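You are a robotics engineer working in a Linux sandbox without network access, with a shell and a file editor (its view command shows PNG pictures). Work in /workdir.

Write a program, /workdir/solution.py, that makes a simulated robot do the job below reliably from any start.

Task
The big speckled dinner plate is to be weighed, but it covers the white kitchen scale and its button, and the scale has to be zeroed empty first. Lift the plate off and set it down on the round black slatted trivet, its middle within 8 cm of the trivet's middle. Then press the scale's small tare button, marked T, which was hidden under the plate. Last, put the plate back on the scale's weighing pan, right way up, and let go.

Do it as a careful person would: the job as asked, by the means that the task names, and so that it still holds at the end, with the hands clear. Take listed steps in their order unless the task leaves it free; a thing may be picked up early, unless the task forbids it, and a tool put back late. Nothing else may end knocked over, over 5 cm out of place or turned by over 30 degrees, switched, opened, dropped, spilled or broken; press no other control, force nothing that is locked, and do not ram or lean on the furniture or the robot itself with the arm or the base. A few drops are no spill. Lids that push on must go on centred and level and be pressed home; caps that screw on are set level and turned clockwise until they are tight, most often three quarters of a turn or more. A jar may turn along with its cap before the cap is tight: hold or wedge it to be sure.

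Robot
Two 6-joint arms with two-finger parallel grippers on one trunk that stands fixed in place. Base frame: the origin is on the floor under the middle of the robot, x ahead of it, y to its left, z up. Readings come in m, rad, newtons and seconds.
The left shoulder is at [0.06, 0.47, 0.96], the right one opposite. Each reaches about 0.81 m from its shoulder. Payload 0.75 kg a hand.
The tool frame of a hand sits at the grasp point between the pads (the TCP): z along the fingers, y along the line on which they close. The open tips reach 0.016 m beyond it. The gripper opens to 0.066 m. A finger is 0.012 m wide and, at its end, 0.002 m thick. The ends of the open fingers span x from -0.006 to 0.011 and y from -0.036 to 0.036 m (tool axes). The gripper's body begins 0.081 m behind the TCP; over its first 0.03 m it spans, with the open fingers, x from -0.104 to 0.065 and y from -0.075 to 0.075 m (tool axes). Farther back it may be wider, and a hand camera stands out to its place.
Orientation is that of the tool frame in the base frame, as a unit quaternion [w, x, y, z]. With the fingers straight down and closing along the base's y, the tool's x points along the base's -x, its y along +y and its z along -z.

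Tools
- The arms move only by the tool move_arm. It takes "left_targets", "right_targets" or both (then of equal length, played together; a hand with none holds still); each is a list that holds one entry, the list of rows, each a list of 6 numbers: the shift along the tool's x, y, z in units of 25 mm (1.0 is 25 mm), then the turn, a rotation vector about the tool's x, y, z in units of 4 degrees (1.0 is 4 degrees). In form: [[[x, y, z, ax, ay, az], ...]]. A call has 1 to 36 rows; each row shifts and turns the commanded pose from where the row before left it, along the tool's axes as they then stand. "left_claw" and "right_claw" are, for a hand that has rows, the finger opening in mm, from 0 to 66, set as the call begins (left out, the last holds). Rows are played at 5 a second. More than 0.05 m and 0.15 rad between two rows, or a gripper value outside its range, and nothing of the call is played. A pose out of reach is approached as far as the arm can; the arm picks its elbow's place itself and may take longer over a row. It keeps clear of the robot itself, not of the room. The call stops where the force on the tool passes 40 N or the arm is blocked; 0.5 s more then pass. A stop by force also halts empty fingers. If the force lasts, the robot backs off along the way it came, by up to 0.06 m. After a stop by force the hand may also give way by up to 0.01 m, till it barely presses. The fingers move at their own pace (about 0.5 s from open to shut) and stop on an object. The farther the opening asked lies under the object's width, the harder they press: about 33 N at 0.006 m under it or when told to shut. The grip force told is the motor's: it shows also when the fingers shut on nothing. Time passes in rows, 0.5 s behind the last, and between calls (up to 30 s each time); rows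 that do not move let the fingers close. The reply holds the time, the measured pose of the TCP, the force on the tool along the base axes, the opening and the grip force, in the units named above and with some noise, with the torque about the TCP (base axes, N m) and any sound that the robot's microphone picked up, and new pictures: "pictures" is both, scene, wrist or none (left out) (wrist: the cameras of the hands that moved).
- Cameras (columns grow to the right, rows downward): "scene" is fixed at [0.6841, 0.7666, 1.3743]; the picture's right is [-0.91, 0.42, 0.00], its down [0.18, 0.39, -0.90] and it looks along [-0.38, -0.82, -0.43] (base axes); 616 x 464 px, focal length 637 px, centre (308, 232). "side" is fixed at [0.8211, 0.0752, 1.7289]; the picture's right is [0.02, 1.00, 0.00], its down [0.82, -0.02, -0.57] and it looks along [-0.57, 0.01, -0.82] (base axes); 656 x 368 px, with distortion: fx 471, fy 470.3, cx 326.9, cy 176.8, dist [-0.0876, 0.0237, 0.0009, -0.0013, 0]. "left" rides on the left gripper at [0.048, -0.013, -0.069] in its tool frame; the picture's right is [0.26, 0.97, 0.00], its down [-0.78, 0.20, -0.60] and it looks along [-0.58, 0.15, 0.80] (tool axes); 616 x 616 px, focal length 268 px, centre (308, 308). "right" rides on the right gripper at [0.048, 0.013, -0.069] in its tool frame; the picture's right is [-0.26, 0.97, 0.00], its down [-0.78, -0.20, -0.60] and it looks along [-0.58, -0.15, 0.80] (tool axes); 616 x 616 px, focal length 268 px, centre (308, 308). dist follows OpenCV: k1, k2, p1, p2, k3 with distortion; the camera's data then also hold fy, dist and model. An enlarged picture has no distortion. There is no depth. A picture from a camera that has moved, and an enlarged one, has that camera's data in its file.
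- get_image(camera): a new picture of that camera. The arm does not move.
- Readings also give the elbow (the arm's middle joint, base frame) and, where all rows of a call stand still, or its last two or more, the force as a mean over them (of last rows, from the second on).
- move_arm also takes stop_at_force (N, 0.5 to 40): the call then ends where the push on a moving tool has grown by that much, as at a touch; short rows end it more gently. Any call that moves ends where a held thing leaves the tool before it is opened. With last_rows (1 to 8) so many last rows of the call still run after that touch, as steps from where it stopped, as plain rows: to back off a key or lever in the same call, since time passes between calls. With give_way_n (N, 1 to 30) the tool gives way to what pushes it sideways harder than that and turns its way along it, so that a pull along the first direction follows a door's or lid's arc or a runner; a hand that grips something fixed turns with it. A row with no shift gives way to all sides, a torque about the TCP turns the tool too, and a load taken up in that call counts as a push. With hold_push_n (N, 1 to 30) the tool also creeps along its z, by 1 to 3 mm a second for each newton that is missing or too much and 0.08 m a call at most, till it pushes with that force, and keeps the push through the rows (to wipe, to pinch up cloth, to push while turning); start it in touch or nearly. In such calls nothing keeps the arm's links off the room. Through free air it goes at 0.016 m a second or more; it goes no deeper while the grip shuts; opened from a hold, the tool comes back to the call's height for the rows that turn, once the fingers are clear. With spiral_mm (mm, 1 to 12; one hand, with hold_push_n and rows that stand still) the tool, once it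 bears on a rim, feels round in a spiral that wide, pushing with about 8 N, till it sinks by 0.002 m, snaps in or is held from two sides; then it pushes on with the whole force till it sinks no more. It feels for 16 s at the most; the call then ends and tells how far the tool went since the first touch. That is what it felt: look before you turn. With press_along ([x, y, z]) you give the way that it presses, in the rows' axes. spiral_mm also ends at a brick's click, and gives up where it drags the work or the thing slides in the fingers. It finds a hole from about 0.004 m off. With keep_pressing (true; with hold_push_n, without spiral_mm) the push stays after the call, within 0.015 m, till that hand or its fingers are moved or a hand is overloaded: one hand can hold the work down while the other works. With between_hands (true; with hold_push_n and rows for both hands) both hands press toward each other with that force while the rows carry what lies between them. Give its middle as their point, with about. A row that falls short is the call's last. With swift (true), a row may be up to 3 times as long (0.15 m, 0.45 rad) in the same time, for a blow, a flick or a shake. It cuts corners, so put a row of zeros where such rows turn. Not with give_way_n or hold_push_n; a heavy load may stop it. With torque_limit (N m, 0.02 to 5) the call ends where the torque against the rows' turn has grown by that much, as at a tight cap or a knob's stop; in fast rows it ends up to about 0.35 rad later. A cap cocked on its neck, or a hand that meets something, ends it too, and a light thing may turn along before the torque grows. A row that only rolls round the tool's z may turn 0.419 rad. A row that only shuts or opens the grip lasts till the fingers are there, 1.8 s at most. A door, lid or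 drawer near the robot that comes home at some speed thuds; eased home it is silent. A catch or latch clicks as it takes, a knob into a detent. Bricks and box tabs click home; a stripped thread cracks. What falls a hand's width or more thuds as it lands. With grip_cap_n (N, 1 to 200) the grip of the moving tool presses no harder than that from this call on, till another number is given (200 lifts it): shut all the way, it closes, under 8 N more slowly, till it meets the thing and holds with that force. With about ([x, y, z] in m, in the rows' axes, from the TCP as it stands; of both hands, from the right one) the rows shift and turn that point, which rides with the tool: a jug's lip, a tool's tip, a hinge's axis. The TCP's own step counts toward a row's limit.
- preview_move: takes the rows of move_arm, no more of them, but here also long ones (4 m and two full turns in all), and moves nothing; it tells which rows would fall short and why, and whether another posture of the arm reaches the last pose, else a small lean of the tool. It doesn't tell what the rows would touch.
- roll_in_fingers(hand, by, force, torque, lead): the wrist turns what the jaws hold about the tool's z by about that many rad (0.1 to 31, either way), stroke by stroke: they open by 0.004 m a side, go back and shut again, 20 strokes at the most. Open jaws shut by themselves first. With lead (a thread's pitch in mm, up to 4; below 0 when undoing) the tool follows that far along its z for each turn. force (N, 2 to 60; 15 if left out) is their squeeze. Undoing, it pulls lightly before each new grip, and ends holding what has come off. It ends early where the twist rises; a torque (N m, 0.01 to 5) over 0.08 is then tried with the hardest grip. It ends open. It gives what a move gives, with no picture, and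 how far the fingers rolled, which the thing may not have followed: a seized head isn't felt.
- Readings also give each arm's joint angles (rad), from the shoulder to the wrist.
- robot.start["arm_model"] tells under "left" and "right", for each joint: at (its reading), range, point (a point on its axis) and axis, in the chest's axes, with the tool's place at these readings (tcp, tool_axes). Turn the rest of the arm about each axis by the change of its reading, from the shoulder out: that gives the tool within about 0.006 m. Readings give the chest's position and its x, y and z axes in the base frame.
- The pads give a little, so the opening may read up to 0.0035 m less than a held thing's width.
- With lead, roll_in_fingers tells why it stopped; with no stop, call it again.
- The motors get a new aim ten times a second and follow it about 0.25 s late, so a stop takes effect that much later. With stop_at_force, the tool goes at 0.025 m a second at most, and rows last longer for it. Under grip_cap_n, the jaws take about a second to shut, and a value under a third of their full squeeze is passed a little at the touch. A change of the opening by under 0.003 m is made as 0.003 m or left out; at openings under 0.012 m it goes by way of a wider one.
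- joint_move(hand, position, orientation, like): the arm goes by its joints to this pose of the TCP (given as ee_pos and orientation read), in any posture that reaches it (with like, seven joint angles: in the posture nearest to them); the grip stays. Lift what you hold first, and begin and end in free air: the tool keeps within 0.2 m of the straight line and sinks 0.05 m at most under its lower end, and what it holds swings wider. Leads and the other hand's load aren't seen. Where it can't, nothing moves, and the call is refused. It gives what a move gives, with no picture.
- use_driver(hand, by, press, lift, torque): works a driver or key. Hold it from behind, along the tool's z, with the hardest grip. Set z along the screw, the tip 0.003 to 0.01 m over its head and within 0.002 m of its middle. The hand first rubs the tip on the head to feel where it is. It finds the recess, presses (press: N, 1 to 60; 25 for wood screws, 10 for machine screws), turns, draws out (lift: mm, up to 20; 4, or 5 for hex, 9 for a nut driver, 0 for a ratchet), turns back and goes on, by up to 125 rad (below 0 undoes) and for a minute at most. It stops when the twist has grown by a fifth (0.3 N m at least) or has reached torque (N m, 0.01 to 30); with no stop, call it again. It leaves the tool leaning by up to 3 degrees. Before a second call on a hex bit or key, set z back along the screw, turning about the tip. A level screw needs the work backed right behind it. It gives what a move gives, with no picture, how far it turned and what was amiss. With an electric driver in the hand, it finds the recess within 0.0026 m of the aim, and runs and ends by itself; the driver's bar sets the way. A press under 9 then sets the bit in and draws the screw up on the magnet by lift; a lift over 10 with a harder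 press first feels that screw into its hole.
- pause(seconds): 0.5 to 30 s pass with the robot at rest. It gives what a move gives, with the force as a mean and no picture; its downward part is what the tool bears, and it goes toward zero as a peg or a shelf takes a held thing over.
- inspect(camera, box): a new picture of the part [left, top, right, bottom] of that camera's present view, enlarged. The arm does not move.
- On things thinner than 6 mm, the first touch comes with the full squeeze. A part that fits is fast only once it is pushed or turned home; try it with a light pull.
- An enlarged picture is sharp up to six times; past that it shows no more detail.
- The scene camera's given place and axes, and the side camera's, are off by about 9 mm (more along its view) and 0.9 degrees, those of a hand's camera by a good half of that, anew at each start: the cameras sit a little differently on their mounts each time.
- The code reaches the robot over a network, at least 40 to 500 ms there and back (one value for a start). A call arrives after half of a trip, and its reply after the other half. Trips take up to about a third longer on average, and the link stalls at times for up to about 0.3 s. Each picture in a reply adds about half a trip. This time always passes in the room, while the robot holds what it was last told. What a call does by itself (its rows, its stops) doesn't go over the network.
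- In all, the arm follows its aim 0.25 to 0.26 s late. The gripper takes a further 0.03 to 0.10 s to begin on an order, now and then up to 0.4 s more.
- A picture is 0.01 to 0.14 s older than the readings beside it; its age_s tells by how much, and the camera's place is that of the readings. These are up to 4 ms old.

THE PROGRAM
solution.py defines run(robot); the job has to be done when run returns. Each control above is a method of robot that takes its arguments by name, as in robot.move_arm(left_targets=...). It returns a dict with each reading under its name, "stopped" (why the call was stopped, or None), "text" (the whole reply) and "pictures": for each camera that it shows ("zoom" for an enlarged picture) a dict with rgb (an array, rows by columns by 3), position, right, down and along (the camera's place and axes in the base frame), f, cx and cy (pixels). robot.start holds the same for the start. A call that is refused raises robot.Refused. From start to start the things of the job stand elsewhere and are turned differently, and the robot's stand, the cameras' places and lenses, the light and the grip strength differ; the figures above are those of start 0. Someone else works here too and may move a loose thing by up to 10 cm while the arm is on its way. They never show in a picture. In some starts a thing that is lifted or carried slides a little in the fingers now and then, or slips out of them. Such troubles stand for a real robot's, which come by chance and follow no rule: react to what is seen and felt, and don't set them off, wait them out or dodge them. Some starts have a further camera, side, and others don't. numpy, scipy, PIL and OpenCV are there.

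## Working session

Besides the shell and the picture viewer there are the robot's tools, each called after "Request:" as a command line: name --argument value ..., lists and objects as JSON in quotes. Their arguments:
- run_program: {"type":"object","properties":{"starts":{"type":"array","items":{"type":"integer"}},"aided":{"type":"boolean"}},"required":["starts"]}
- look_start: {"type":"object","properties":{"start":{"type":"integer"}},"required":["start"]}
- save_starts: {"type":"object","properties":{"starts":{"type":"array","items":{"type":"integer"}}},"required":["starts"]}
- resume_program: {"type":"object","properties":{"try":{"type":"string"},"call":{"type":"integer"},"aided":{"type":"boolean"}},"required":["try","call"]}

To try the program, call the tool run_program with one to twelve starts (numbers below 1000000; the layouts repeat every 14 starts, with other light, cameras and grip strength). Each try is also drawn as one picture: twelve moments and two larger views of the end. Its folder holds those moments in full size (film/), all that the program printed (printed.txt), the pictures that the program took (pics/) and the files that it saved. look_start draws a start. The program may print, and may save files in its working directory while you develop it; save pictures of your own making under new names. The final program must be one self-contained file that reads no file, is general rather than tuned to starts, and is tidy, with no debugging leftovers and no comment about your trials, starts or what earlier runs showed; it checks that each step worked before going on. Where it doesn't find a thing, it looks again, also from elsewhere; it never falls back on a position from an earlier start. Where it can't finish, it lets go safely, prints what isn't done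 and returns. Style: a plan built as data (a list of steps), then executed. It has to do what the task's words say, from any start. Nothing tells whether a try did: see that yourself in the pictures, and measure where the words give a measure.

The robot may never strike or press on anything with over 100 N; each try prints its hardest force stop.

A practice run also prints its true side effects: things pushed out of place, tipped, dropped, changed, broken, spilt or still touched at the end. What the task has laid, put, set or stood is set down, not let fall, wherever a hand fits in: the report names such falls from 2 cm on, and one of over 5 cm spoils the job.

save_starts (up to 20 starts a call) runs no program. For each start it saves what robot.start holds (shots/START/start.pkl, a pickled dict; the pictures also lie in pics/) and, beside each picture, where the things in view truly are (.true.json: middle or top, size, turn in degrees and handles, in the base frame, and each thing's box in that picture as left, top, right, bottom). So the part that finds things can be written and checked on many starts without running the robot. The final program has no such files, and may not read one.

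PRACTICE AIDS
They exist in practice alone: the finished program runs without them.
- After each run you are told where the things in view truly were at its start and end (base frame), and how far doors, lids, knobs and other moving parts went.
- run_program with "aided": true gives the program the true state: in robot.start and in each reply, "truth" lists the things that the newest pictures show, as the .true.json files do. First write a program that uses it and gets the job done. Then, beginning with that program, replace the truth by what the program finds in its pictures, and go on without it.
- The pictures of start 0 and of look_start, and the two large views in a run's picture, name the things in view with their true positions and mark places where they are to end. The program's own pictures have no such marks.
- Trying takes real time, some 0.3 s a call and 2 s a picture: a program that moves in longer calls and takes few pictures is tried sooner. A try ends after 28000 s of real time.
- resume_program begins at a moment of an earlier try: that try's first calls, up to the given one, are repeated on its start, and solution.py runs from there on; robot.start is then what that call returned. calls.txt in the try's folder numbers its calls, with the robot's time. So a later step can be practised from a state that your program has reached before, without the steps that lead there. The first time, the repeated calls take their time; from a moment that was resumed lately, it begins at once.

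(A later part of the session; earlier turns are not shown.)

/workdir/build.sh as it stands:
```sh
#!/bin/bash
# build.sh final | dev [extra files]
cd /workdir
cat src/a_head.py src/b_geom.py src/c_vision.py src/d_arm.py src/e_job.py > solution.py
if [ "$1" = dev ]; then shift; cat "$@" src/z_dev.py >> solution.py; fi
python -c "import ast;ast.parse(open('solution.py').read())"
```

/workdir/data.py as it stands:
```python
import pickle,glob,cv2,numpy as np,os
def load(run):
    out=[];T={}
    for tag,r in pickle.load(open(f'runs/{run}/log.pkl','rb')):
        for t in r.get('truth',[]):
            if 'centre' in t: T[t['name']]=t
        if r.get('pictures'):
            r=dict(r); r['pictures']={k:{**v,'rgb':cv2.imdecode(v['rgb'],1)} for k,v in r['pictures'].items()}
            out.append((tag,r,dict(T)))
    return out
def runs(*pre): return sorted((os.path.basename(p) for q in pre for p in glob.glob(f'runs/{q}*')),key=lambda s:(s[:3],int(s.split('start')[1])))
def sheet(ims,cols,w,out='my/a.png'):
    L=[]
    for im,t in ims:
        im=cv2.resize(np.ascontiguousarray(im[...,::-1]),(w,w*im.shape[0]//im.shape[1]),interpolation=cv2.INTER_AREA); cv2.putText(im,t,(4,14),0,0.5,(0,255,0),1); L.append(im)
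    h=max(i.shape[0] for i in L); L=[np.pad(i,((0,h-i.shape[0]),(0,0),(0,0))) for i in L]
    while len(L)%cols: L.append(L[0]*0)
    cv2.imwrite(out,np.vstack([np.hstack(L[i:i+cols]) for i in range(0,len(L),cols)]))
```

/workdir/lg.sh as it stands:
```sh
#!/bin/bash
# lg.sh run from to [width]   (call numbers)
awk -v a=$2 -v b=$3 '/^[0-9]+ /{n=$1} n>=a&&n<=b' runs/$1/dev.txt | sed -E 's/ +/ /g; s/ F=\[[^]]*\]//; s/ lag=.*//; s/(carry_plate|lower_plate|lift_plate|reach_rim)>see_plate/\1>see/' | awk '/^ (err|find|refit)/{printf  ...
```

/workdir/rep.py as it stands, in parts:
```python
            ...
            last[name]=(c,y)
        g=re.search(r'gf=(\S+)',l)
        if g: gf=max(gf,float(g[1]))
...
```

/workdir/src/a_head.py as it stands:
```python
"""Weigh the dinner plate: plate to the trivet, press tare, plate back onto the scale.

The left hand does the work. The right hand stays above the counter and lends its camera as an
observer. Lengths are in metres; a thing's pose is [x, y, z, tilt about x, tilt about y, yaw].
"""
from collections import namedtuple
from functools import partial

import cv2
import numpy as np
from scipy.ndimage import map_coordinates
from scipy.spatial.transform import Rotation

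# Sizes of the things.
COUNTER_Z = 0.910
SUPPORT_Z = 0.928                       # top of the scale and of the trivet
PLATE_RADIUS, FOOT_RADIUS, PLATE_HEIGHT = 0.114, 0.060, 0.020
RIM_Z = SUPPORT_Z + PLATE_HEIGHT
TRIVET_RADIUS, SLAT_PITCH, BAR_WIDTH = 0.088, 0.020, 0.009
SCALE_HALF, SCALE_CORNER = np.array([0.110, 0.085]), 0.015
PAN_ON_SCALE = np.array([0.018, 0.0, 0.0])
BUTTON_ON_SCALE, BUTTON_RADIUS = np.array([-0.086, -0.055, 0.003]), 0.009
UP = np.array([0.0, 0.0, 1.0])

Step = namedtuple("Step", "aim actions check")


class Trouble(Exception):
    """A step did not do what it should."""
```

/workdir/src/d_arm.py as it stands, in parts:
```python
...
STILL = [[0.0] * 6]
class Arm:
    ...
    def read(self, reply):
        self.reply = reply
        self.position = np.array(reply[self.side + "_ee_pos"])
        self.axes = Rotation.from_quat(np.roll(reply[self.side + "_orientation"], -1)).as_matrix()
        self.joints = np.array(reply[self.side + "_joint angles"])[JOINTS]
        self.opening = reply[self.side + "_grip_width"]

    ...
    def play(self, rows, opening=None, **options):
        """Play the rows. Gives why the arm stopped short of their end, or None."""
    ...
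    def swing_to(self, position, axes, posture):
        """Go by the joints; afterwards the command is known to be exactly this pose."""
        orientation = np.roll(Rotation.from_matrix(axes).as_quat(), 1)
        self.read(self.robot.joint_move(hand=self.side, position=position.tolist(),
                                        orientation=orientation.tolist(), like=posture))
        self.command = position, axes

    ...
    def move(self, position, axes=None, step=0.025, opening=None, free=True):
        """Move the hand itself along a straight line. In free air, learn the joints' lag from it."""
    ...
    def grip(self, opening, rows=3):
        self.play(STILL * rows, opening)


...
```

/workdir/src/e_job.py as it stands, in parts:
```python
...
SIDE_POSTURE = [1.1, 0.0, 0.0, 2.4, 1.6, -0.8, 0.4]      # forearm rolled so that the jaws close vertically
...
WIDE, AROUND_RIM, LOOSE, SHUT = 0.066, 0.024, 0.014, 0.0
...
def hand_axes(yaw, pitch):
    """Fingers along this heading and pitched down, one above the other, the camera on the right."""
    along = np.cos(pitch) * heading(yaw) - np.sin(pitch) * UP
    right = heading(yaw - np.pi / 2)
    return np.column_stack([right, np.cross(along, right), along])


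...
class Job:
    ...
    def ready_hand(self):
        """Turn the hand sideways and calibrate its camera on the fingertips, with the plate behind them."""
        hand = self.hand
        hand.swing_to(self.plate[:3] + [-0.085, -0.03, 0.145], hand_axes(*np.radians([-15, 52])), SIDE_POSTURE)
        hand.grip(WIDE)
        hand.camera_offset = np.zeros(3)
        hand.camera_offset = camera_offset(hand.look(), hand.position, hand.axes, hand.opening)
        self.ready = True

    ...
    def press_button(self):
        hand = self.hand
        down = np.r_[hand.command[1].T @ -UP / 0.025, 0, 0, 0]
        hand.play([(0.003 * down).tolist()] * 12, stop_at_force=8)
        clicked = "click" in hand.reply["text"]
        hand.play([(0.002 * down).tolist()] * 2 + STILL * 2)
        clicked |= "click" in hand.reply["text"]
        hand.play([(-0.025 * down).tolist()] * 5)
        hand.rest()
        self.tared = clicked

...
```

Request:
run_program --starts '[24,32,33,38,43,44,52,57,34,35,36,37]' --aided true

```text
start 24: the program ran to its end; ended at 127 s after 86 calls; force stops 0; side effects: none; picture: runs/013_start24/film.png
truly, at the start (base frame, m): dinner plate middle [0.399, 0.205, 0.939], turned -90.0 degrees; trivet top [0.343, -0.052, 0.928], turned -94.0 degrees; kitchen scale pan top [0.439, 0.205, 0.928], turned -90.0 degrees; trivet middle [0.343, -0.052, 0.919], turned -94.0 degrees; kitchen scale middle [0.421, 0.205, 0.919], turned -90.0 degrees; sauce bowl middle [0.615, 0.035, 0.944], turned -90.0 degrees; serving plate middle [0.63, 0.275, 0.92], turned -90.0 degrees; tablespoon middle [0.575, -0.335, 0.919], turned 82.0 degrees
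truly, at the end (base frame, m): dinner plate middle [0.431, 0.206, 0.939], turned -89.0 degrees; trivet top [0.343, -0.052, 0.928], turned -94.0 degrees; kitchen scale tare button middle [0.335, 0.15, 0.929], slid to -0.0 (shut 0.0, open 0.002); kitchen scale pan top [0.439, 0.205, 0.928], turned -90.0 degrees; kitchen scale middle [0.421, 0.205, 0.919], turned -90.0 degrees; trivet middle [0.343, -0.052, 0.919], turned -94.0 degrees; serving plate middle [0.63, 0.275, 0.92], turned -90.0 degrees; sauce bowl middle [0.615, 0.035, 0.944], turned -90.0 degrees; tablespoon middle [0.575, -0.335, 0.919], turned 82.0 degrees
truly, parts that move: kitchen scale tare button slides from 0 (shut) to 2 (open) mm: -0 at the start, -0 to 2 on the way, -0 at the end; right pan cupboard door turns from 0 (shut) to 108 (open) degrees: 0 at the start, 0 to 0 on the way, 0 at the end; top drawer unit drawer slides from 0 (shut) to 475 (open) mm: 0 at the start, 0 to 0 on the way, 0 at the end
Done: the plate is back on the zeroed scale.

start 32: the program ran to its end; ended at 135 s after 87 calls; force stops 0; side effects: none; picture: runs/013_start32/film.png
truly, at the start (base frame, m): dinner plate middle [0.399, 0.255, 0.939], turned -90.0 degrees; trivet top [0.356, 0.033, 0.928], turned 63.0 degrees; kitchen scale tare button middle [0.335, 0.2, 0.929], slid to -0.0 (shut 0.0, open 0.002); kitchen scale pan top [0.439, 0.255, 0.928], turned -90.0 degrees; kitchen scale middle [0.421, 0.255, 0.919], turned -90.0 degrees; igniter button middle [0.49, -0.657, 0.951], slid to -0.0 (shut 0.0, open 0.006); serving plate middle [0.63, 0.325, 0.92], turned -90.0 degrees; front left burner knob middle [0.472, -0.722, 0.954], turned to 0.0 degrees (shut 0.0, open 170.0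); chilli seed bowl middle [0.59, -0.45, 0.929], turned -90.0 degrees; trivet middle [0.356, 0.033, 0.919], turned 63.0 degrees; steel skimmer middle [0.558, -0.765, 1.103], turned -142.0 degrees; teaspoon middle [0.64, 0.495, 0.917], turned -10.0 degrees; steel kadai middle [0.622, -0.71, 1.076], turned -89.0 degrees; garlic bulb middle [0.6, 0.635, 0.947], turned -70.0 degrees; tablespoon middle [0.575, -0.285, 0.919], turned 82.0 degrees; sauce bowl middle [0.615, 0.085, 0.944], turned -90.0 degrees
truly, at the end (base frame, m): dinner plate middle [0.432, 0.259, 0.939], turned -74.0 degrees; trivet top [0.356, 0.033, 0.928], turned 63.0 degrees; kitchen scale tare button middle [0.335, 0.2, 0.929], slid to -0.0 (shut 0.0, open 0.002); kitchen scale pan top [0.439, 0.255, 0.928], turned -90.0 degrees; kitchen scale middle [0.421, 0.255, 0.919], turned -90.0 degrees; trivet middle [0.356, 0.033, 0.919], turned 63.0 degrees; serving plate middle [0.63, 0.325, 0.92], turned -90.0 degrees; tablespoon middle [0.575, -0.285, 0.919], turned 82.0 degrees; sauce bowl middle [0.615, 0.085, 0.944], turned -90.0 degrees
truly, parts that move: kitchen scale tare button slides from 0 (shut) to 2 (open) mm: -0 at the start, -0 to 2 on the way, -0 at the end; igniter button slides from 0 (shut) to 6 (open) mm: -0 at the start, -0 to -0 on the way, -0 at the end; front left burner knob turns from 0 (shut) to 170 (open) degrees: 0 at the start, 0 to 0 on the way, 0 at the end; right pan cupboard door turns from 0 (shut) to 108 (open) degrees: 0 at the start, 0 to 0 on the way, 0 at the end; top drawer unit drawer slides from 0 (shut) to 475 (open) mm: 0 at the start, 0 to 0 on the way, 0 at the end
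Done: the plate is back on the zeroed scale.

start 33: the program ran to its end; ended at 122 s after 87 calls; force stops 0; side effects: none; picture: runs/013_start33/film.png
truly, at the start (base frame, m): dinner plate middle [0.399, 0.205, 0.939], turned -90.0 degrees; trivet top [0.39, 0.004, 0.928], turned -87.0 degrees; kitchen scale pan top [0.439, 0.205, 0.928], turned -90.0 degrees; kitchen scale middle [0.421, 0.205, 0.919], turned -90.0 degrees; serving plate middle [0.63, 0.275, 0.92], turned -90.0 degrees; trivet middle [0.39, 0.004, 0.919], turned -87.0 degrees; teaspoon middle [0.64, 0.445, 0.917], turned -10.0 degrees; chilli seed bowl middle [0.59, -0.5, 0.929], turned -90.0 degrees; garlic bulb middle [0.6, 0.585, 0.947], turned -70.0 degrees; sauce bowl middle [0.615, 0.035, 0.944], turned -90.0 degrees; front left burner knob middle [0.472, -0.772, 0.954], turned to 0.0 degrees (shut 0.0, open 170.0); tablespoon middle [0.575, -0.335, 0.919], turned 82.0 degrees; steel oil pot middle [0.767, 0.178, 0.945], turned -90.0 degrees; steel skimmer middle [0.558, -0.815, 1.103], turned -142.0 degrees; steel kadai middle [0.622, -0.76, 1.076], turned -89.0 degrees
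truly, at the end (base frame, m): dinner plate middle [0.439, 0.202, 0.939], turned -85.0 degrees; trivet top [0.39, 0.004, 0.928], turned -87.0 degrees; kitchen scale tare button middle [0.335, 0.15, 0.929], slid to -0.0 (shut 0.0, open 0.002); kitchen scale pan top [0.439, 0.205, 0.928], turned -90.0 degrees; kitchen scale middle [0.421, 0.205, 0.919], turned -90.0 degrees; trivet middle [0.39, 0.004, 0.919], turned -87.0 degrees; serving plate middle [0.63, 0.275, 0.92], turned -90.0 degrees; sauce bowl middle [0.615, 0.035, 0.944], turned -90.0 degrees; tablespoon middle [0.575, -0.335, 0.919], turned 82.0 degrees
truly, parts that move: front left burner knob turns from 0 (shut) to 170 (open) degrees: 0 at the start, 0 to 0 on the way, 0 at the end; kitchen scale tare button slides from 0 (shut) to 2 (open) mm: -0 at the start, -0 to 1.7 on the way, -0 at the end; right pan cupboard door turns from 0 (shut) to 108 (open) degrees: 0 at the start, 0 to 0 on the way, 0 at the end; top drawer unit drawer slides from 0 (shut) to 475 (open) mm: 0 at the start, 0 to 0 on the way, 0 at the end
Done: the plate is back on the zeroed scale.

start 38: the program ran to its end; ended at 142 s after 94 calls; force stops 0; side effects: none; picture: runs/013_start38/film.png
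truly, at the start (base frame, m): dinner plate middle [0.399, 0.205, 0.939], turned -90.0 degrees; trivet top [0.343, -0.052, 0.928], turned -93.0 degrees; kitchen scale tare button middle [0.335, 0.15, 0.929], slid to -0.0 (shut 0.0, open 0.002); kitchen scale pan top [0.439, 0.205, 0.928], turned -90.0 degrees; kitchen scale middle [0.421, 0.205, 0.919], turned -90.0 degrees; serving plate middle [0.63, 0.275, 0.92], turned -90.0 degrees; trivet middle [0.343, -0.052, 0.919], turned -93.0 degrees; chilli seed bowl middle [0.59, -0.5, 0.929], turned -90.0 degrees; sauce bowl middle [0.615, 0.035, 0.944], turned -90.0 degrees; front left burner knob middle [0.472, -0.772, 0.954], turned to 0.0 degrees (shut 0.0, open 170.0); tablespoon middle [0.575, -0.335, 0.919], turned 82.0 degrees; teaspoon middle [0.64, 0.445, 0.917], turned -10.0 degrees; steel skimmer middle [0.558, -0.815, 1.103], turned -142.0 degrees; steel kadai middle [0.622, -0.76, 1.076], turned -89.0 degrees
truly, at the end (base frame, m): dinner plate middle [0.432, 0.208, 0.939], turned -88.0 degrees; trivet top [0.343, -0.052, 0.928], turned -93.0 degrees; kitchen scale tare button middle [0.335, 0.15, 0.929], slid to -0.0 (shut 0.0, open 0.002); kitchen scale pan top [0.439, 0.205, 0.928], turned -90.0 degrees; kitchen scale middle [0.421, 0.205, 0.919], turned -90.0 degrees; trivet middle [0.343, -0.052, 0.919], turned -93.0 degrees; serving plate middle [0.63, 0.275, 0.92], turned -90.0 degrees; tablespoon middle [0.575, -0.335, 0.919], turned 82.0 degrees; sauce bowl middle [0.615, 0.035, 0.944], turned -90.0 degrees
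truly, parts that move: kitchen scale tare button slides from 0 (shut) to 2 (open) mm: -0 at the start, -0 to 1.3 on the way, -0 at the end; front left burner knob turns from 0 (shut) to 170 (open) degrees: 0 at the start, 0 to 0 on the way, 0 at the end; right pan cupboard door turns from 0 (shut) to 108 (open) degrees: 0 at the start, 0 to 0 on the way, 0 at the end; top drawer unit drawer slides from 0 (shut) to 475 (open) mm: 0 at the start, 0 to 0 on the way, 0 at the end
While trying to find the plate and the trivet: it found no way there; nothing moved
Done: the plate is back on the zeroed scale.

start 43: the program ran to its end; ended at 110 s after 86 calls; force stops 0; side effects: none; picture: runs/013_start43/film.png
truly, at the start (base frame, m): dinner plate middle [0.449, 0.205, 0.939], turned -90.0 degrees; trivet top [0.394, -0.056, 0.928], turned 11.0 degrees; kitchen scale tare button middle [0.385, 0.15, 0.929], slid to -0.0 (shut 0.0, open 0.002); kitchen scale pan top [0.489, 0.205, 0.928], turned -90.0 degrees; trivet middle [0.394, -0.056, 0.919], turned 11.0 degrees; kitchen scale middle [0.471, 0.205, 0.919], turned -90.0 degrees; sauce bowl middle [0.665, 0.035, 0.944], turned -90.0 degrees
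truly, at the end (base frame, m): dinner plate middle [0.482, 0.205, 0.939], turned -91.0 degrees; trivet top [0.394, -0.056, 0.928], turned 11.0 degrees; kitchen scale tare button middle [0.385, 0.15, 0.929], slid to -0.0 (shut 0.0, open 0.002); kitchen scale pan top [0.489, 0.205, 0.928], turned -90.0 degrees; kitchen scale middle [0.471, 0.205, 0.919], turned -90.0 degrees; trivet middle [0.394, -0.056, 0.919], turned 11.0 degrees; serving plate middle [0.68, 0.275, 0.92], turned -90.0 degrees; sauce bowl middle [0.665, 0.035, 0.944], turned -90.0 degrees
truly, parts that move: kitchen scale tare button slides from 0 (shut) to 2 (open) mm: -0 at the start, -0 to 2 on the way, -0 at the end; right pan cupboard door turns from 0 (shut) to 108 (open) degrees: 0 at the start, 0 to 0 on the way, 0 at the end; top drawer unit drawer slides from 0 (shut) to 475 (open) mm: 0 at the start, 0 to 0 on the way, 0 at the end
Done: the plate is back on the zeroed scale.

start 44: the program ran to its end; ended at 108 s after 90 calls; force stops 0; side effects: none; picture: runs/013_start44/film.png
truly, at the start (base frame, m): dinner plate middle [0.449, 0.255, 0.939], turned -90.0 degrees; trivet top [0.409, -0.025, 0.928], turned -114.0 degrees; kitchen scale pan top [0.489, 0.255, 0.928], turned -90.0 degrees; kitchen scale middle [0.471, 0.255, 0.919], turned -90.0 degrees; chilli seed bowl middle [0.64, -0.45, 0.929], turned -90.0 degrees; serving plate middle [0.68, 0.325, 0.92], turned -90.0 degrees; steel skimmer middle [0.608, -0.765, 1.103], turned -142.0 degrees
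truly, at the end (base frame, m): dinner plate middle [0.487, 0.256, 0.939], turned -91.0 degrees; trivet top [0.409, -0.025, 0.928], turned -114.0 degrees; kitchen scale tare button middle [0.385, 0.2, 0.929], slid to -0.0 (shut 0.0, open 0.002); kitchen scale pan top [0.489, 0.255, 0.928], turned -90.0 degrees; kitchen scale middle [0.471, 0.255, 0.919], turned -90.0 degrees; trivet middle [0.409, -0.025, 0.919], turned -114.0 degrees; serving plate middle [0.68, 0.325, 0.92], turned -90.0 degrees; sauce bowl middle [0.665, 0.085, 0.944], turned -90.0 degrees; tablespoon middle [0.625, -0.285, 0.919], turned 82.0 degrees
truly, parts that move: kitchen scale tare button slides from 0 (shut) to 2 (open) mm: -0 at the start, -0 to 1.9 on the way, -0 at the end; right pan cupboard door turns from 0 (shut) to 108 (open) degrees: 0 at the start, 0 to 0 on the way, 0 at the end; top drawer unit drawer slides from 0 (shut) to 475 (open) mm: 0 at the start, 0 to 0 on the way, 0 at the end; second drawer unit drawer slides from 0 (shut) to 475 (open) mm: 0 at the start, 0 to 0 on the way, 0 at the end
Done: the plate is back on the zeroed scale.

start 52: the program ran to its end; ended at 110 s after 86 calls; force stops 0; side effects: none; picture: runs/013_start52/film.png
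truly, at the start (base frame, m): dinner plate middle [0.399, 0.205, 0.939], turned -90.0 degrees; trivet top [0.343, -0.052, 0.928], turned -93.0 degrees; kitchen scale tare button middle [0.335, 0.15, 0.929], slid to -0.0 (shut 0.0, open 0.002); kitchen scale pan top [0.439, 0.205, 0.928], turned -90.0 degrees; kitchen scale middle [0.421, 0.205, 0.919], turned -90.0 degrees; chilli seed bowl middle [0.59, -0.5, 0.929], turned -90.0 degrees; trivet middle [0.343, -0.052, 0.919], turned -93.0 degrees; front left burner knob middle [0.472, -0.772, 0.954], turned to 0.0 degrees (shut 0.0, open 170.0); tablespoon middle [0.575, -0.335, 0.919], turned 82.0 degrees; steel skimmer middle [0.558, -0.815, 1.103], turned -142.0 degrees; steel kadai middle [0.622, -0.76, 1.076], turned -89.0 degrees; serving plate middle [0.63, 0.275, 0.92], turned -90.0 degrees
truly, at the end (base frame, m): dinner plate middle [0.43, 0.207, 0.939], turned -88.0 degrees; trivet top [0.343, -0.052, 0.928], turned -93.0 degrees; kitchen scale tare button middle [0.335, 0.15, 0.929], slid to -0.0 (shut 0.0, open 0.002); kitchen scale pan top [0.439, 0.205, 0.928], turned -90.0 degrees; kitchen scale middle [0.421, 0.205, 0.919], turned -90.0 degrees; trivet middle [0.343, -0.052, 0.919], turned -93.0 degrees; serving plate middle [0.63, 0.275, 0.92], turned -90.0 degrees; tablespoon middle [0.575, -0.335, 0.919], turned 82.0 degrees; sauce bowl middle [0.615, 0.035, 0.944], turned -90.0 degrees
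truly, parts that move: kitchen scale tare button slides from 0 (shut) to 2 (open) mm: -0 at the start, -0 to 2 on the way, -0 at the end; front left burner knob turns from 0 (shut) to 170 (open) degrees: 0 at the start, 0 to 0 on the way, 0 at the end; right pan cupboard door turns from 0 (shut) to 108 (open) degrees: 0 at the start, 0 to 0 on the way, 0 at the end; top drawer unit drawer slides from 0 (shut) to 475 (open) mm: 0 at the start, 0 to 0 on the way, 0 at the end
Done: the plate is back on the zeroed scale.

start 57: the program ran to its end; ended at 114 s after 86 calls; force stops 0; side effects: none; picture: runs/013_start57/film.png
truly, at the start (base frame, m): dinner plate middle [0.449, 0.205, 0.939], turned -90.0 degrees; trivet top [0.394, -0.056, 0.928], turned 11.0 degrees; kitchen scale pan top [0.489, 0.205, 0.928], turned -90.0 degrees; trivet middle [0.394, -0.056, 0.919], turned 11.0 degrees; kitchen scale middle [0.471, 0.205, 0.919], turned -90.0 degrees; sauce bowl middle [0.665, 0.035, 0.944], turned -90.0 degrees
truly, at the end (base frame, m): dinner plate middle [0.484, 0.201, 0.939], turned -91.0 degrees; trivet top [0.394, -0.056, 0.928], turned 11.0 degrees; kitchen scale tare button middle [0.385, 0.15, 0.929], slid to -0.0 (shut 0.0, open 0.002); kitchen scale pan top [0.489, 0.205, 0.928], turned -90.0 degrees; kitchen scale middle [0.471, 0.205, 0.919], turned -90.0 degrees; trivet middle [0.394, -0.056, 0.919], turned 11.0 degrees; serving plate middle [0.68, 0.275, 0.92], turned -90.0 degrees; sauce bowl middle [0.665, 0.035, 0.944], turned -90.0 degrees; tablespoon middle [0.625, -0.335, 0.919], turned 82.0 degrees
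truly, parts that move: kitchen scale tare button slides from 0 (shut) to 2 (open) mm: -0 at the start, -0 to 2 on the way, -0 at the end; right pan cupboard door turns from 0 (shut) to 108 (open) degrees: 0 at the start, 0 to 0 on the way, 0 at the end; top drawer unit drawer slides from 0 (shut) to 475 (open) mm: 0 at the start, 0 to 0 on the way, 0 at the end
Done: the plate is back on the zeroed scale.

start 34: the program ran to its end; ended at 126 s after 86 calls; force stops 0; side effects: none; picture: runs/013_start34/film.png
truly, at the start (base frame, m): dinner plate middle [0.399, 0.055, 0.939], turned -90.0 degrees; trivet top [0.395, -0.168, 0.928], turned 14.0 degrees; kitchen scale pan top [0.439, 0.055, 0.928], turned -90.0 degrees; trivet middle [0.395, -0.168, 0.919], turned 14.0 degrees; kitchen scale middle [0.421, 0.055, 0.919], turned -90.0 degrees; sauce bowl middle [0.615, -0.115, 0.944], turned -90.0 degrees; serving plate middle [0.63, 0.125, 0.92], turned -90.0 degrees
truly, at the end (base frame, m): dinner plate middle [0.43, 0.055, 0.939], turned -77.0 degrees; trivet top [0.395, -0.168, 0.928], turned 14.0 degrees; kitchen scale tare button middle [0.335, 0.0, 0.929], slid to -0.0 (shut 0.0, open 0.002); kitchen scale pan top [0.439, 0.055, 0.928], turned -90.0 degrees; kitchen scale middle [0.421, 0.055, 0.919], turned -90.0 degrees; trivet middle [0.395, -0.168, 0.919], turned 14.0 degrees; sauce bowl middle [0.615, -0.115, 0.944], turned -90.0 degrees; serving plate middle [0.63, 0.125, 0.92], turned -90.0 degrees
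truly, parts that move: kitchen scale tare button slides from 0 (shut) to 2 (open) mm: -0 at the start, -0 to 2 on the way, -0 at the end; right pan cupboard door turns from 0 (shut) to 108 (open) degrees: 0 at the start, 0 to 0 on the way, 0 at the end; top drawer unit drawer slides from 0 (shut) to 475 (open) mm: 0 at the start, 0 to 0 on the way, 0 at the end
Done: the plate is back on the zeroed scale.

start 35: the program ran to its end; ended at 128 s after 86 calls; force stops 0; side effects: none; picture: runs/013_start35/film.png
truly, at the start (base frame, m): dinner plate middle [0.449, 0.205, 0.939], turned -90.0 degrees; trivet top [0.438, -0.067, 0.928], turned 25.0 degrees; kitchen scale pan top [0.489, 0.205, 0.928], turned -90.0 degrees; trivet middle [0.438, -0.067, 0.919], turned 25.0 degrees; kitchen scale middle [0.471, 0.205, 0.919], turned -90.0 degrees; serving plate middle [0.68, 0.275, 0.92], turned -90.0 degrees; sauce bowl middle [0.665, 0.035, 0.944], turned -90.0 degrees
truly, at the end (base frame, m): dinner plate middle [0.483, 0.203, 0.939], turned -89.0 degrees; trivet top [0.438, -0.067, 0.928], turned 25.0 degrees; kitchen scale tare button middle [0.385, 0.15, 0.929], slid to -0.0 (shut 0.0, open 0.002); kitchen scale pan top [0.489, 0.205, 0.928], turned -90.0 degrees; kitchen scale middle [0.471, 0.205, 0.919], turned -90.0 degrees; trivet middle [0.438, -0.067, 0.919], turned 25.0 degrees; serving plate middle [0.68, 0.275, 0.92], turned -90.0 degrees; sauce bowl middle [0.665, 0.035, 0.944], turned -90.0 degrees; tablespoon middle [0.625, -0.335, 0.919], turned 82.0 degrees
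truly, parts that move: kitchen scale tare button slides from 0 (shut) to 2 (open) mm: -0 at the start, -0 to 2 on the way, -0 at the end; right pan cupboard door turns from 0 (shut) to 108 (open) degrees: 0 at the start, 0 to 0 on the way, 0 at the end; top drawer unit drawer slides from 0 (shut) to 475 (open) mm: 0 at the start, 0 to 0 on the way, 0 at the end; second drawer unit drawer slides from 0 (shut) to 475 (open) mm: 0 at the start, 0 to 0 on the way, 0 at the end
Done: the plate is back on the zeroed scale.

start 36: the program ran to its end; ended at 110 s after 86 calls; force stops 0; side effects: none; picture: runs/013_start36/film.png
truly, at the start (base frame, m): dinner plate middle [0.449, 0.205, 0.939], turned -90.0 degrees; trivet top [0.456, -0.066, 0.928], turned -100.0 degrees; kitchen scale pan top [0.489, 0.205, 0.928], turned -90.0 degrees; kitchen scale middle [0.471, 0.205, 0.919], turned -90.0 degrees; trivet middle [0.456, -0.066, 0.919], turned -100.0 degrees; chilli seed bowl middle [0.64, -0.5, 0.929], turned -90.0 degrees; front left burner knob middle [0.522, -0.772, 0.954], turned to 0.0 degrees (shut 0.0, open 170.0); sauce bowl middle [0.665, 0.035, 0.944], turned -90.0 degrees; serving plate middle [0.68, 0.275, 0.92], turned -90.0 degrees; tablespoon middle [0.625, -0.335, 0.919], turned 82.0 degrees
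truly, at the end (base frame, m): dinner plate middle [0.487, 0.203, 0.939], turned -92.0 degrees; trivet top [0.456, -0.066, 0.928], turned -100.0 degrees; kitchen scale tare button middle [0.385, 0.15, 0.929], slid to -0.0 (shut 0.0, open 0.002); kitchen scale pan top [0.489, 0.205, 0.928], turned -90.0 degrees; kitchen scale middle [0.471, 0.205, 0.919], turned -90.0 degrees; trivet middle [0.456, -0.066, 0.919], turned -100.0 degrees; serving plate middle [0.68, 0.275, 0.92], turned -90.0 degrees; sauce bowl middle [0.665, 0.035, 0.944], turned -90.0 degrees; tablespoon middle [0.625, -0.335, 0.919], turned 82.0 degrees
truly, parts that move: front left burner knob turns from 0 (shut) to 170 (open) degrees: 0 at the start, 0 to 0 on the way, 0 at the end; kitchen scale tare button slides from 0 (shut) to 2 (open) mm: -0 at the start, -0 to 2 on the way, -0 at the end; right pan cupboard door turns from 0 (shut) to 108 (open) degrees: 0 at the start, 0 to 0 on the way, 0 at the end; top drawer unit drawer slides from 0 (shut) to 475 (open) mm: 0 at the start, 0 to 0 on the way, 0 at the end; second drawer unit drawer slides from 0 (shut) to 475 (open) mm: 0 at the start, 0 to 0 on the way, 0 at the end
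Done: the plate is back on the zeroed scale.

start 37: the program ran to its end; ended at 114 s after 90 calls; force stops 0; side effects: none; picture: runs/013_start37/film.png
truly, at the start (base frame, m): dinner plate middle [0.399, 0.205, 0.939], turned -90.0 degrees; trivet top [0.377, -0.042, 0.928], turned 127.0 degrees; kitchen scale pan top [0.439, 0.205, 0.928], turned -90.0 degrees; trivet middle [0.377, -0.042, 0.919], turned 127.0 degrees; kitchen scale middle [0.421, 0.205, 0.919], turned -90.0 degrees; sauce bowl middle [0.615, 0.035, 0.944], turned -90.0 degrees; serving plate middle [0.63, 0.275, 0.92], turned -90.0 degrees; tablespoon middle [0.575, -0.335, 0.919], turned 82.0 degrees; teaspoon middle [0.64, 0.445, 0.917], turned -10.0 degrees
truly, at the end (base frame, m): dinner plate middle [0.435, 0.207, 0.939], turned -96.0 degrees; trivet top [0.377, -0.042, 0.928], turned 127.0 degrees; kitchen scale tare button middle [0.335, 0.15, 0.929], slid to -0.0 (shut 0.0, open 0.002); kitchen scale pan top [0.439, 0.205, 0.928], turned -90.0 degrees; kitchen scale middle [0.421, 0.205, 0.919], turned -90.0 degrees; trivet middle [0.377, -0.042, 0.919], turned 127.0 degrees; serving plate middle [0.63, 0.275, 0.92], turned -90.0 degrees; tablespoon middle [0.575, -0.335, 0.919], turned 82.0 degrees; sauce bowl middle [0.615, 0.035, 0.944], turned -90.0 degrees
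truly, parts that move: kitchen scale tare button slides from 0 (shut) to 2 (open) mm: -0 at the start, -0 to 2 on the way, -0 at the end; right pan cupboard door turns from 0 (shut) to 108 (open) degrees: 0 at the start, 0 to 0 on the way, 0 at the end; top drawer unit drawer slides from 0 (shut) to 475 (open) mm: 0 at the start, 0 to 0 on the way, 0 at the end
Done: the plate is back on the zeroed scale.
```

```bash
cd /workdir; python rep.py 013; grep -h press_button runs/013_start{38,33,44,35}/dev.txt | sed -E 's/ +/ /g' | cut -c1-260; ./lg.sh 013_start38 1 16 200
```

```text
013_start24 n=86 gf=22 tilt=13 z=0.965 
013_start32 n=87 gf=34 tilt=8 z=0.97 
013_start33 n=87 gf=23 tilt=13 z=0.966 
013_start34 n=86 gf=24 tilt=14 z=0.963 
013_start35 n=86 gf=23 tilt=13 z=0.967 
013_start36 n=86 gf=30 tilt=8 z=0.97 
013_start37 n=90 gf=33 tilt=9 z=0.971 
013_start38 n=93 gf=34 tilt=7 z=0.973 !While trying to find the plate and the trivet: it found no way there; nothing moved
013_start43 n=86 gf=22 tilt=12 z=0.965 
013_start44 n=90 gf=34 tilt=9 z=0.971 
013_start52 n=86 gf=27 tilt=13 z=0.964 
013_start57 n=86 gf=34 tilt=7 z=0.973 
56 t=85.6 press_button l [0.3276, 0.1501, 0.9462] w=0.0 gf=25.3 F=[-3.8, 6.8, -1.7] stopped in row 9 (left hand): the force on the tool changed by as much as was asked; the commanded pose now lies on the row's line, as far along as the tool got ['heard: click'
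57 t=87.3 press_button l [0.3271, 0.1507, 0.9467] w=0.0 gf=25.3 F=[-1.8, 3.8, 4.0] 
58 t=89.1 press_button l [0.3285, 0.1496, 1.055] w=0.0 gf=25.7 F=[1.1, -0.6, -7.8] 
59 t=90.2 press_button l [0.3278, 0.1493, 1.0537] w=0.0 gf=25.0 F=[-0.2, -1.8, 6.3] 
50 t=70.4 press_button l [0.3269, 0.1557, 0.9401] w=0.0 gf=15.6 F=[-3.1, 4.8, -2.4] stopped in row 10 (left hand): the force on the tool changed by as much as was asked; the commanded pose now lies on the row's line, as far along as the tool got ['heard: click
51 t=72.0 press_button l [0.3262, 0.1564, 0.9401] w=0.0 gf=15.6 F=[-2.4, 0.1, 3.7] 
52 t=73.8 press_button l [0.327, 0.1534, 1.0484] w=0.0 gf=15.5 F=[1.4, -0.9, -8.0] 
53 t=74.8 press_button l [0.3265, 0.1538, 1.0474] w=0.0 gf=15.4 F=[1.0, -0.6, 5.6] 
51 t=62.2 press_button l [0.3741, 0.2022, 0.9401] w=0.0 gf=25.5 F=[-1.3, 3.2, -2.6] stopped in row 11 (left hand): the force on the tool changed by as much as was asked; the commanded pose now lies on the row's line, as far along as the tool got ['heard: click
52 t=63.6 press_button l [0.3732, 0.2024, 0.9405] w=0.0 gf=25.6 F=[-2.9, 1.7, 3.3] 
53 t=65.2 press_button l [0.3763, 0.201, 1.0493] w=0.0 gf=26.1 F=[2.6, -1.1, -8.2] 
54 t=66.0 press_button l [0.3755, 0.2005, 1.049] w=0.0 gf=25.4 F=[-0.7, -1.4, 7.0] 
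49 t=72.9 press_button l [0.3735, 0.1612, 0.9405] w=0.0 gf=18.4 F=[-2.0, 3.5, -2.7] stopped in row 8 (left hand): the force on the tool changed by as much as was asked; the commanded pose now lies on the row's line, as far along as the tool got ['heard: click'
50 t=74.5 press_button l [0.3734, 0.1616, 0.9409] w=0.0 gf=17.7 F=[-2.0, 5.2, 2.2] 
51 t=76.3 press_button l [0.3753, 0.1597, 1.0483] w=0.0 gf=17.7 F=[-0.4, -1.1, -7.7] 
52 t=77.3 press_button l [0.3752, 0.1599, 1.0482] w=0.0 gf=18.6 F=[0.3, -0.7, 5.1] 

1 t=3.1 survey r [0.3715, -0.1579, 1.2347] w=0.0659 gf=0.0 plate=([0.399, 0.205, 0.939], 0, -90.0) scale=([0.421, 0.205, 0.919], 0, -90.0) trivet=([0.343, -0.052, 0.919], 0, -93.0)
2 survey PIC right find_discs -> [0.4025 0.1921 0.9309] [-1.6 -0.2 0. ]
3 survey PIC right find_trivet -> [ 0.345 -0.0525 0.928 ] [0. 0. 0.]
4 t=7.0 survey r [0.3584, -0.1589, 1.2208] w=0.0659 gf=0.0 
5 survey PIC right find_discs -> [0.3971 0.2034 0.9461] [-0.1 0.1 0. ]
!!!! While trying to find the plate and the trivet: it found no way there; nothing moved
6 t=9.4 let_go>clear_hand l [0.3376, 0.248, 1.1018] w=0.0659 gf=0.1  err=[ 0.2 0.4 -0.3] rot=[0. 0. 0.]
7 t=10.5 let_go>clear_hand l [0.3376, 0.248, 1.1018] w=0.0659 gf=0.0 
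8 t=12.4 survey r [0.3687, -0.161, 1.2305] w=0.0659 gf=0.0 
9 survey PIC right find_discs -> [0.4022 0.2017 0.9499] [ 0.1 -0.1 0. ]
10 survey PIC right find_trivet -> [ 0.345 -0.0525 0.928 ] [0. 0. 0.]
11 t=16.2 survey r [0.3583, -0.1585, 1.2201] w=0.0659 gf=0.1 
12 survey PIC right find_discs -> [0.397 0.2035 0.946 ] [-0. 0. 0.]
13 t=21.4 ready_hand l [0.3137, 0.1722, 1.0786] w=0.0659 gf=0.1 
14 t=22.9 ready_hand l [0.3134, 0.172, 1.079] w=0.0659 gf=0.0 
15 ready_hand PIC left
 camera_offset -> [-0.0066 -0.0044 -0.0036]
16 see_trivet PIC right find_trivet -> [ 0.34 -0.0525 0.928 ] [0. 0. 0.]
```

```bash
cd /workdir && python - <<'EOF'
p='src/e_job.py'; s=open(p).read()
s=s.replace('''        hand.swing_to(self.plate[:3] + [-0.085, -0.03, 0.145], hand_axes(*np.radians([-15, 52])), SIDE_POSTURE)
        hand.grip(WIDE)
''','''        place, axes = self.plate[:3] + [-0.085, -0.03, 0.145], hand_axes(*np.radians([-15, 52]))
        for detour in ([0, 0, 0], [0, 0.03, 0.03], [0.02, 0.06, 0.08]):
            with suppress(hand.robot.Refused):
                hand.swing_to(place + detour, axes, SIDE_POSTURE)
                break
        else:
            raise Trouble("the arm finds no way to turn the hand sideways")
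        hand.move(place, axes, opening=WIDE)
        hand.grip(WIDE, 1)
''')
s=s.replace("hand.play([(0.002 * down).tolist()] * 2 + STILL * 2)","hand.play([(0.003 * down).tolist()] * 3 + STILL * 2)")
open(p,'w').write(s)
p='src/a_head.py'; s=open(p).read()
s=s.replace("from functools import partial","from contextlib import suppress\nfrom functools import partial")
open(p,'w').write(s)
p='rep.py'; s=open(p).read()
s=s.replace("        g=re.search(r'gf=","""        h=re.search(r' l (\\[[^]]*\\]) w=(\\S+)',l)
        if h and re.search('carry|lift',m[2]) and 'plate' in last and 'steer' in m[2]:
            d=np.linalg.norm(np.array(eval(h[1]))-last['plate'][0])
            if dl is not None and abs(d-dl)>0.005: out.append(f'{m[1]}:slid{(d-dl)*1000:+.0f}')
            dl=d
        elif h: dl=None
        g=re.search(r'gf=""").replace("gf=0;","gf=0; dl=None;")
open(p,'w').write(s)
EOF
python rep.py 012 013 | grep -E 'slid'; ./build.sh dev; ./lg.sh 013_start37 22 32 150
```

```text
012_start26 n=88 gf=25 tilt=14 z=0.97 36:leave_rim:plate[-5, 4, 0] 71:slid+6
012_start28 n=89 gf=32 tilt=8 z=0.978 70:slid+7
012_start29 n=87 gf=24 tilt=13 z=0.965 25:slid+6
013_start32 n=87 gf=34 tilt=8 z=0.97 72:slid+5

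22 t=28.8 lift_plate l [0.3017, 0.2355, 0.9848] w=0.0029 gf=33.3 plate=([0.398, 0.203, 0.97], 7, -89.0) err=[-0.8 0. 0. ] rot=[-0.3 0.1 -0.2]
23 lift_plate>see PIC right find_discs -> [0.4141 0.2 0.9782] [ 3.5 6.7 -0. ] find_trivet -> [ 0.3775 -0.0425 0.928 ] [0. 0. 0.]
24 t=30.9 carry_plate>steer l [0.2549, 0.2351, 0.9752] w=0.0029 gf=33.1 plate=([0.352, 0.203, 0.961], 7, -89.0) err=[ 0.6 -0.4 0.8] rot=[-0.4 -0.2 -0.
25 t=33.0 carry_plate>steer l [0.2572, 0.1244, 0.9741] w=0.0029 gf=32.7 plate=([0.348, 0.081, 0.959], 8, -97.0) err=[ 0.4 -2.2 -1.1] rot=[-0.1 0.3 0.1
26 carry_plate>see PIC right find_discs -> [0.3574 0.0816 0.968 ] [ 4.6 6.5 -0. ] find_trivet -> [ 0.3775 -0.0425 0.928 ] [0. 0. 0.]
27 t=35.7 carry_plate>steer l [0.2701, 0.0127, 0.9737] w=0.0029 gf=32.8 plate=([0.354, -0.041, 0.958], 8, -104.0) err=[ 0.1 0. -0.6] rot=[ 0. -0. 0.2]
28 t=36.9 carry_plate>steer l [0.2812, 0.0132, 0.9735] w=0.0029 gf=32.9 plate=([0.365, -0.04, 0.958], 8, -104.0) err=[-0.9 0.5 -0.2] rot=[ 0.2 -0. 0.2
29 carry_plate>see PIC right find_discs -> [ 0.3666 -0.04 0.9675] [ 5.6 5. -0. ] find_trivet -> None
30 t=38.9 carry_plate>steer l [0.2936, 0.011, 0.9735] w=0.0029 gf=32.9 plate=([0.377, -0.043, 0.957], 8, -104.0) err=[ 0.4 0.3 -0.1] rot=[ 0.1 -0.1 -0
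31 carry_plate>see PIC right find_discs -> [ 0.378 -0.044 0.9672] [ 5.6 5. -0. ] find_trivet -> None
32 t=41.2 lower_plate l [0.2944, 0.0104, 0.96] w=0.0025 gf=32.9 plate=([0.378, -0.044, 0.946], 7, -104.0) err=[ 0.8 -0.6 4. ] rot=[-0.5 -0.5 0. ]
```

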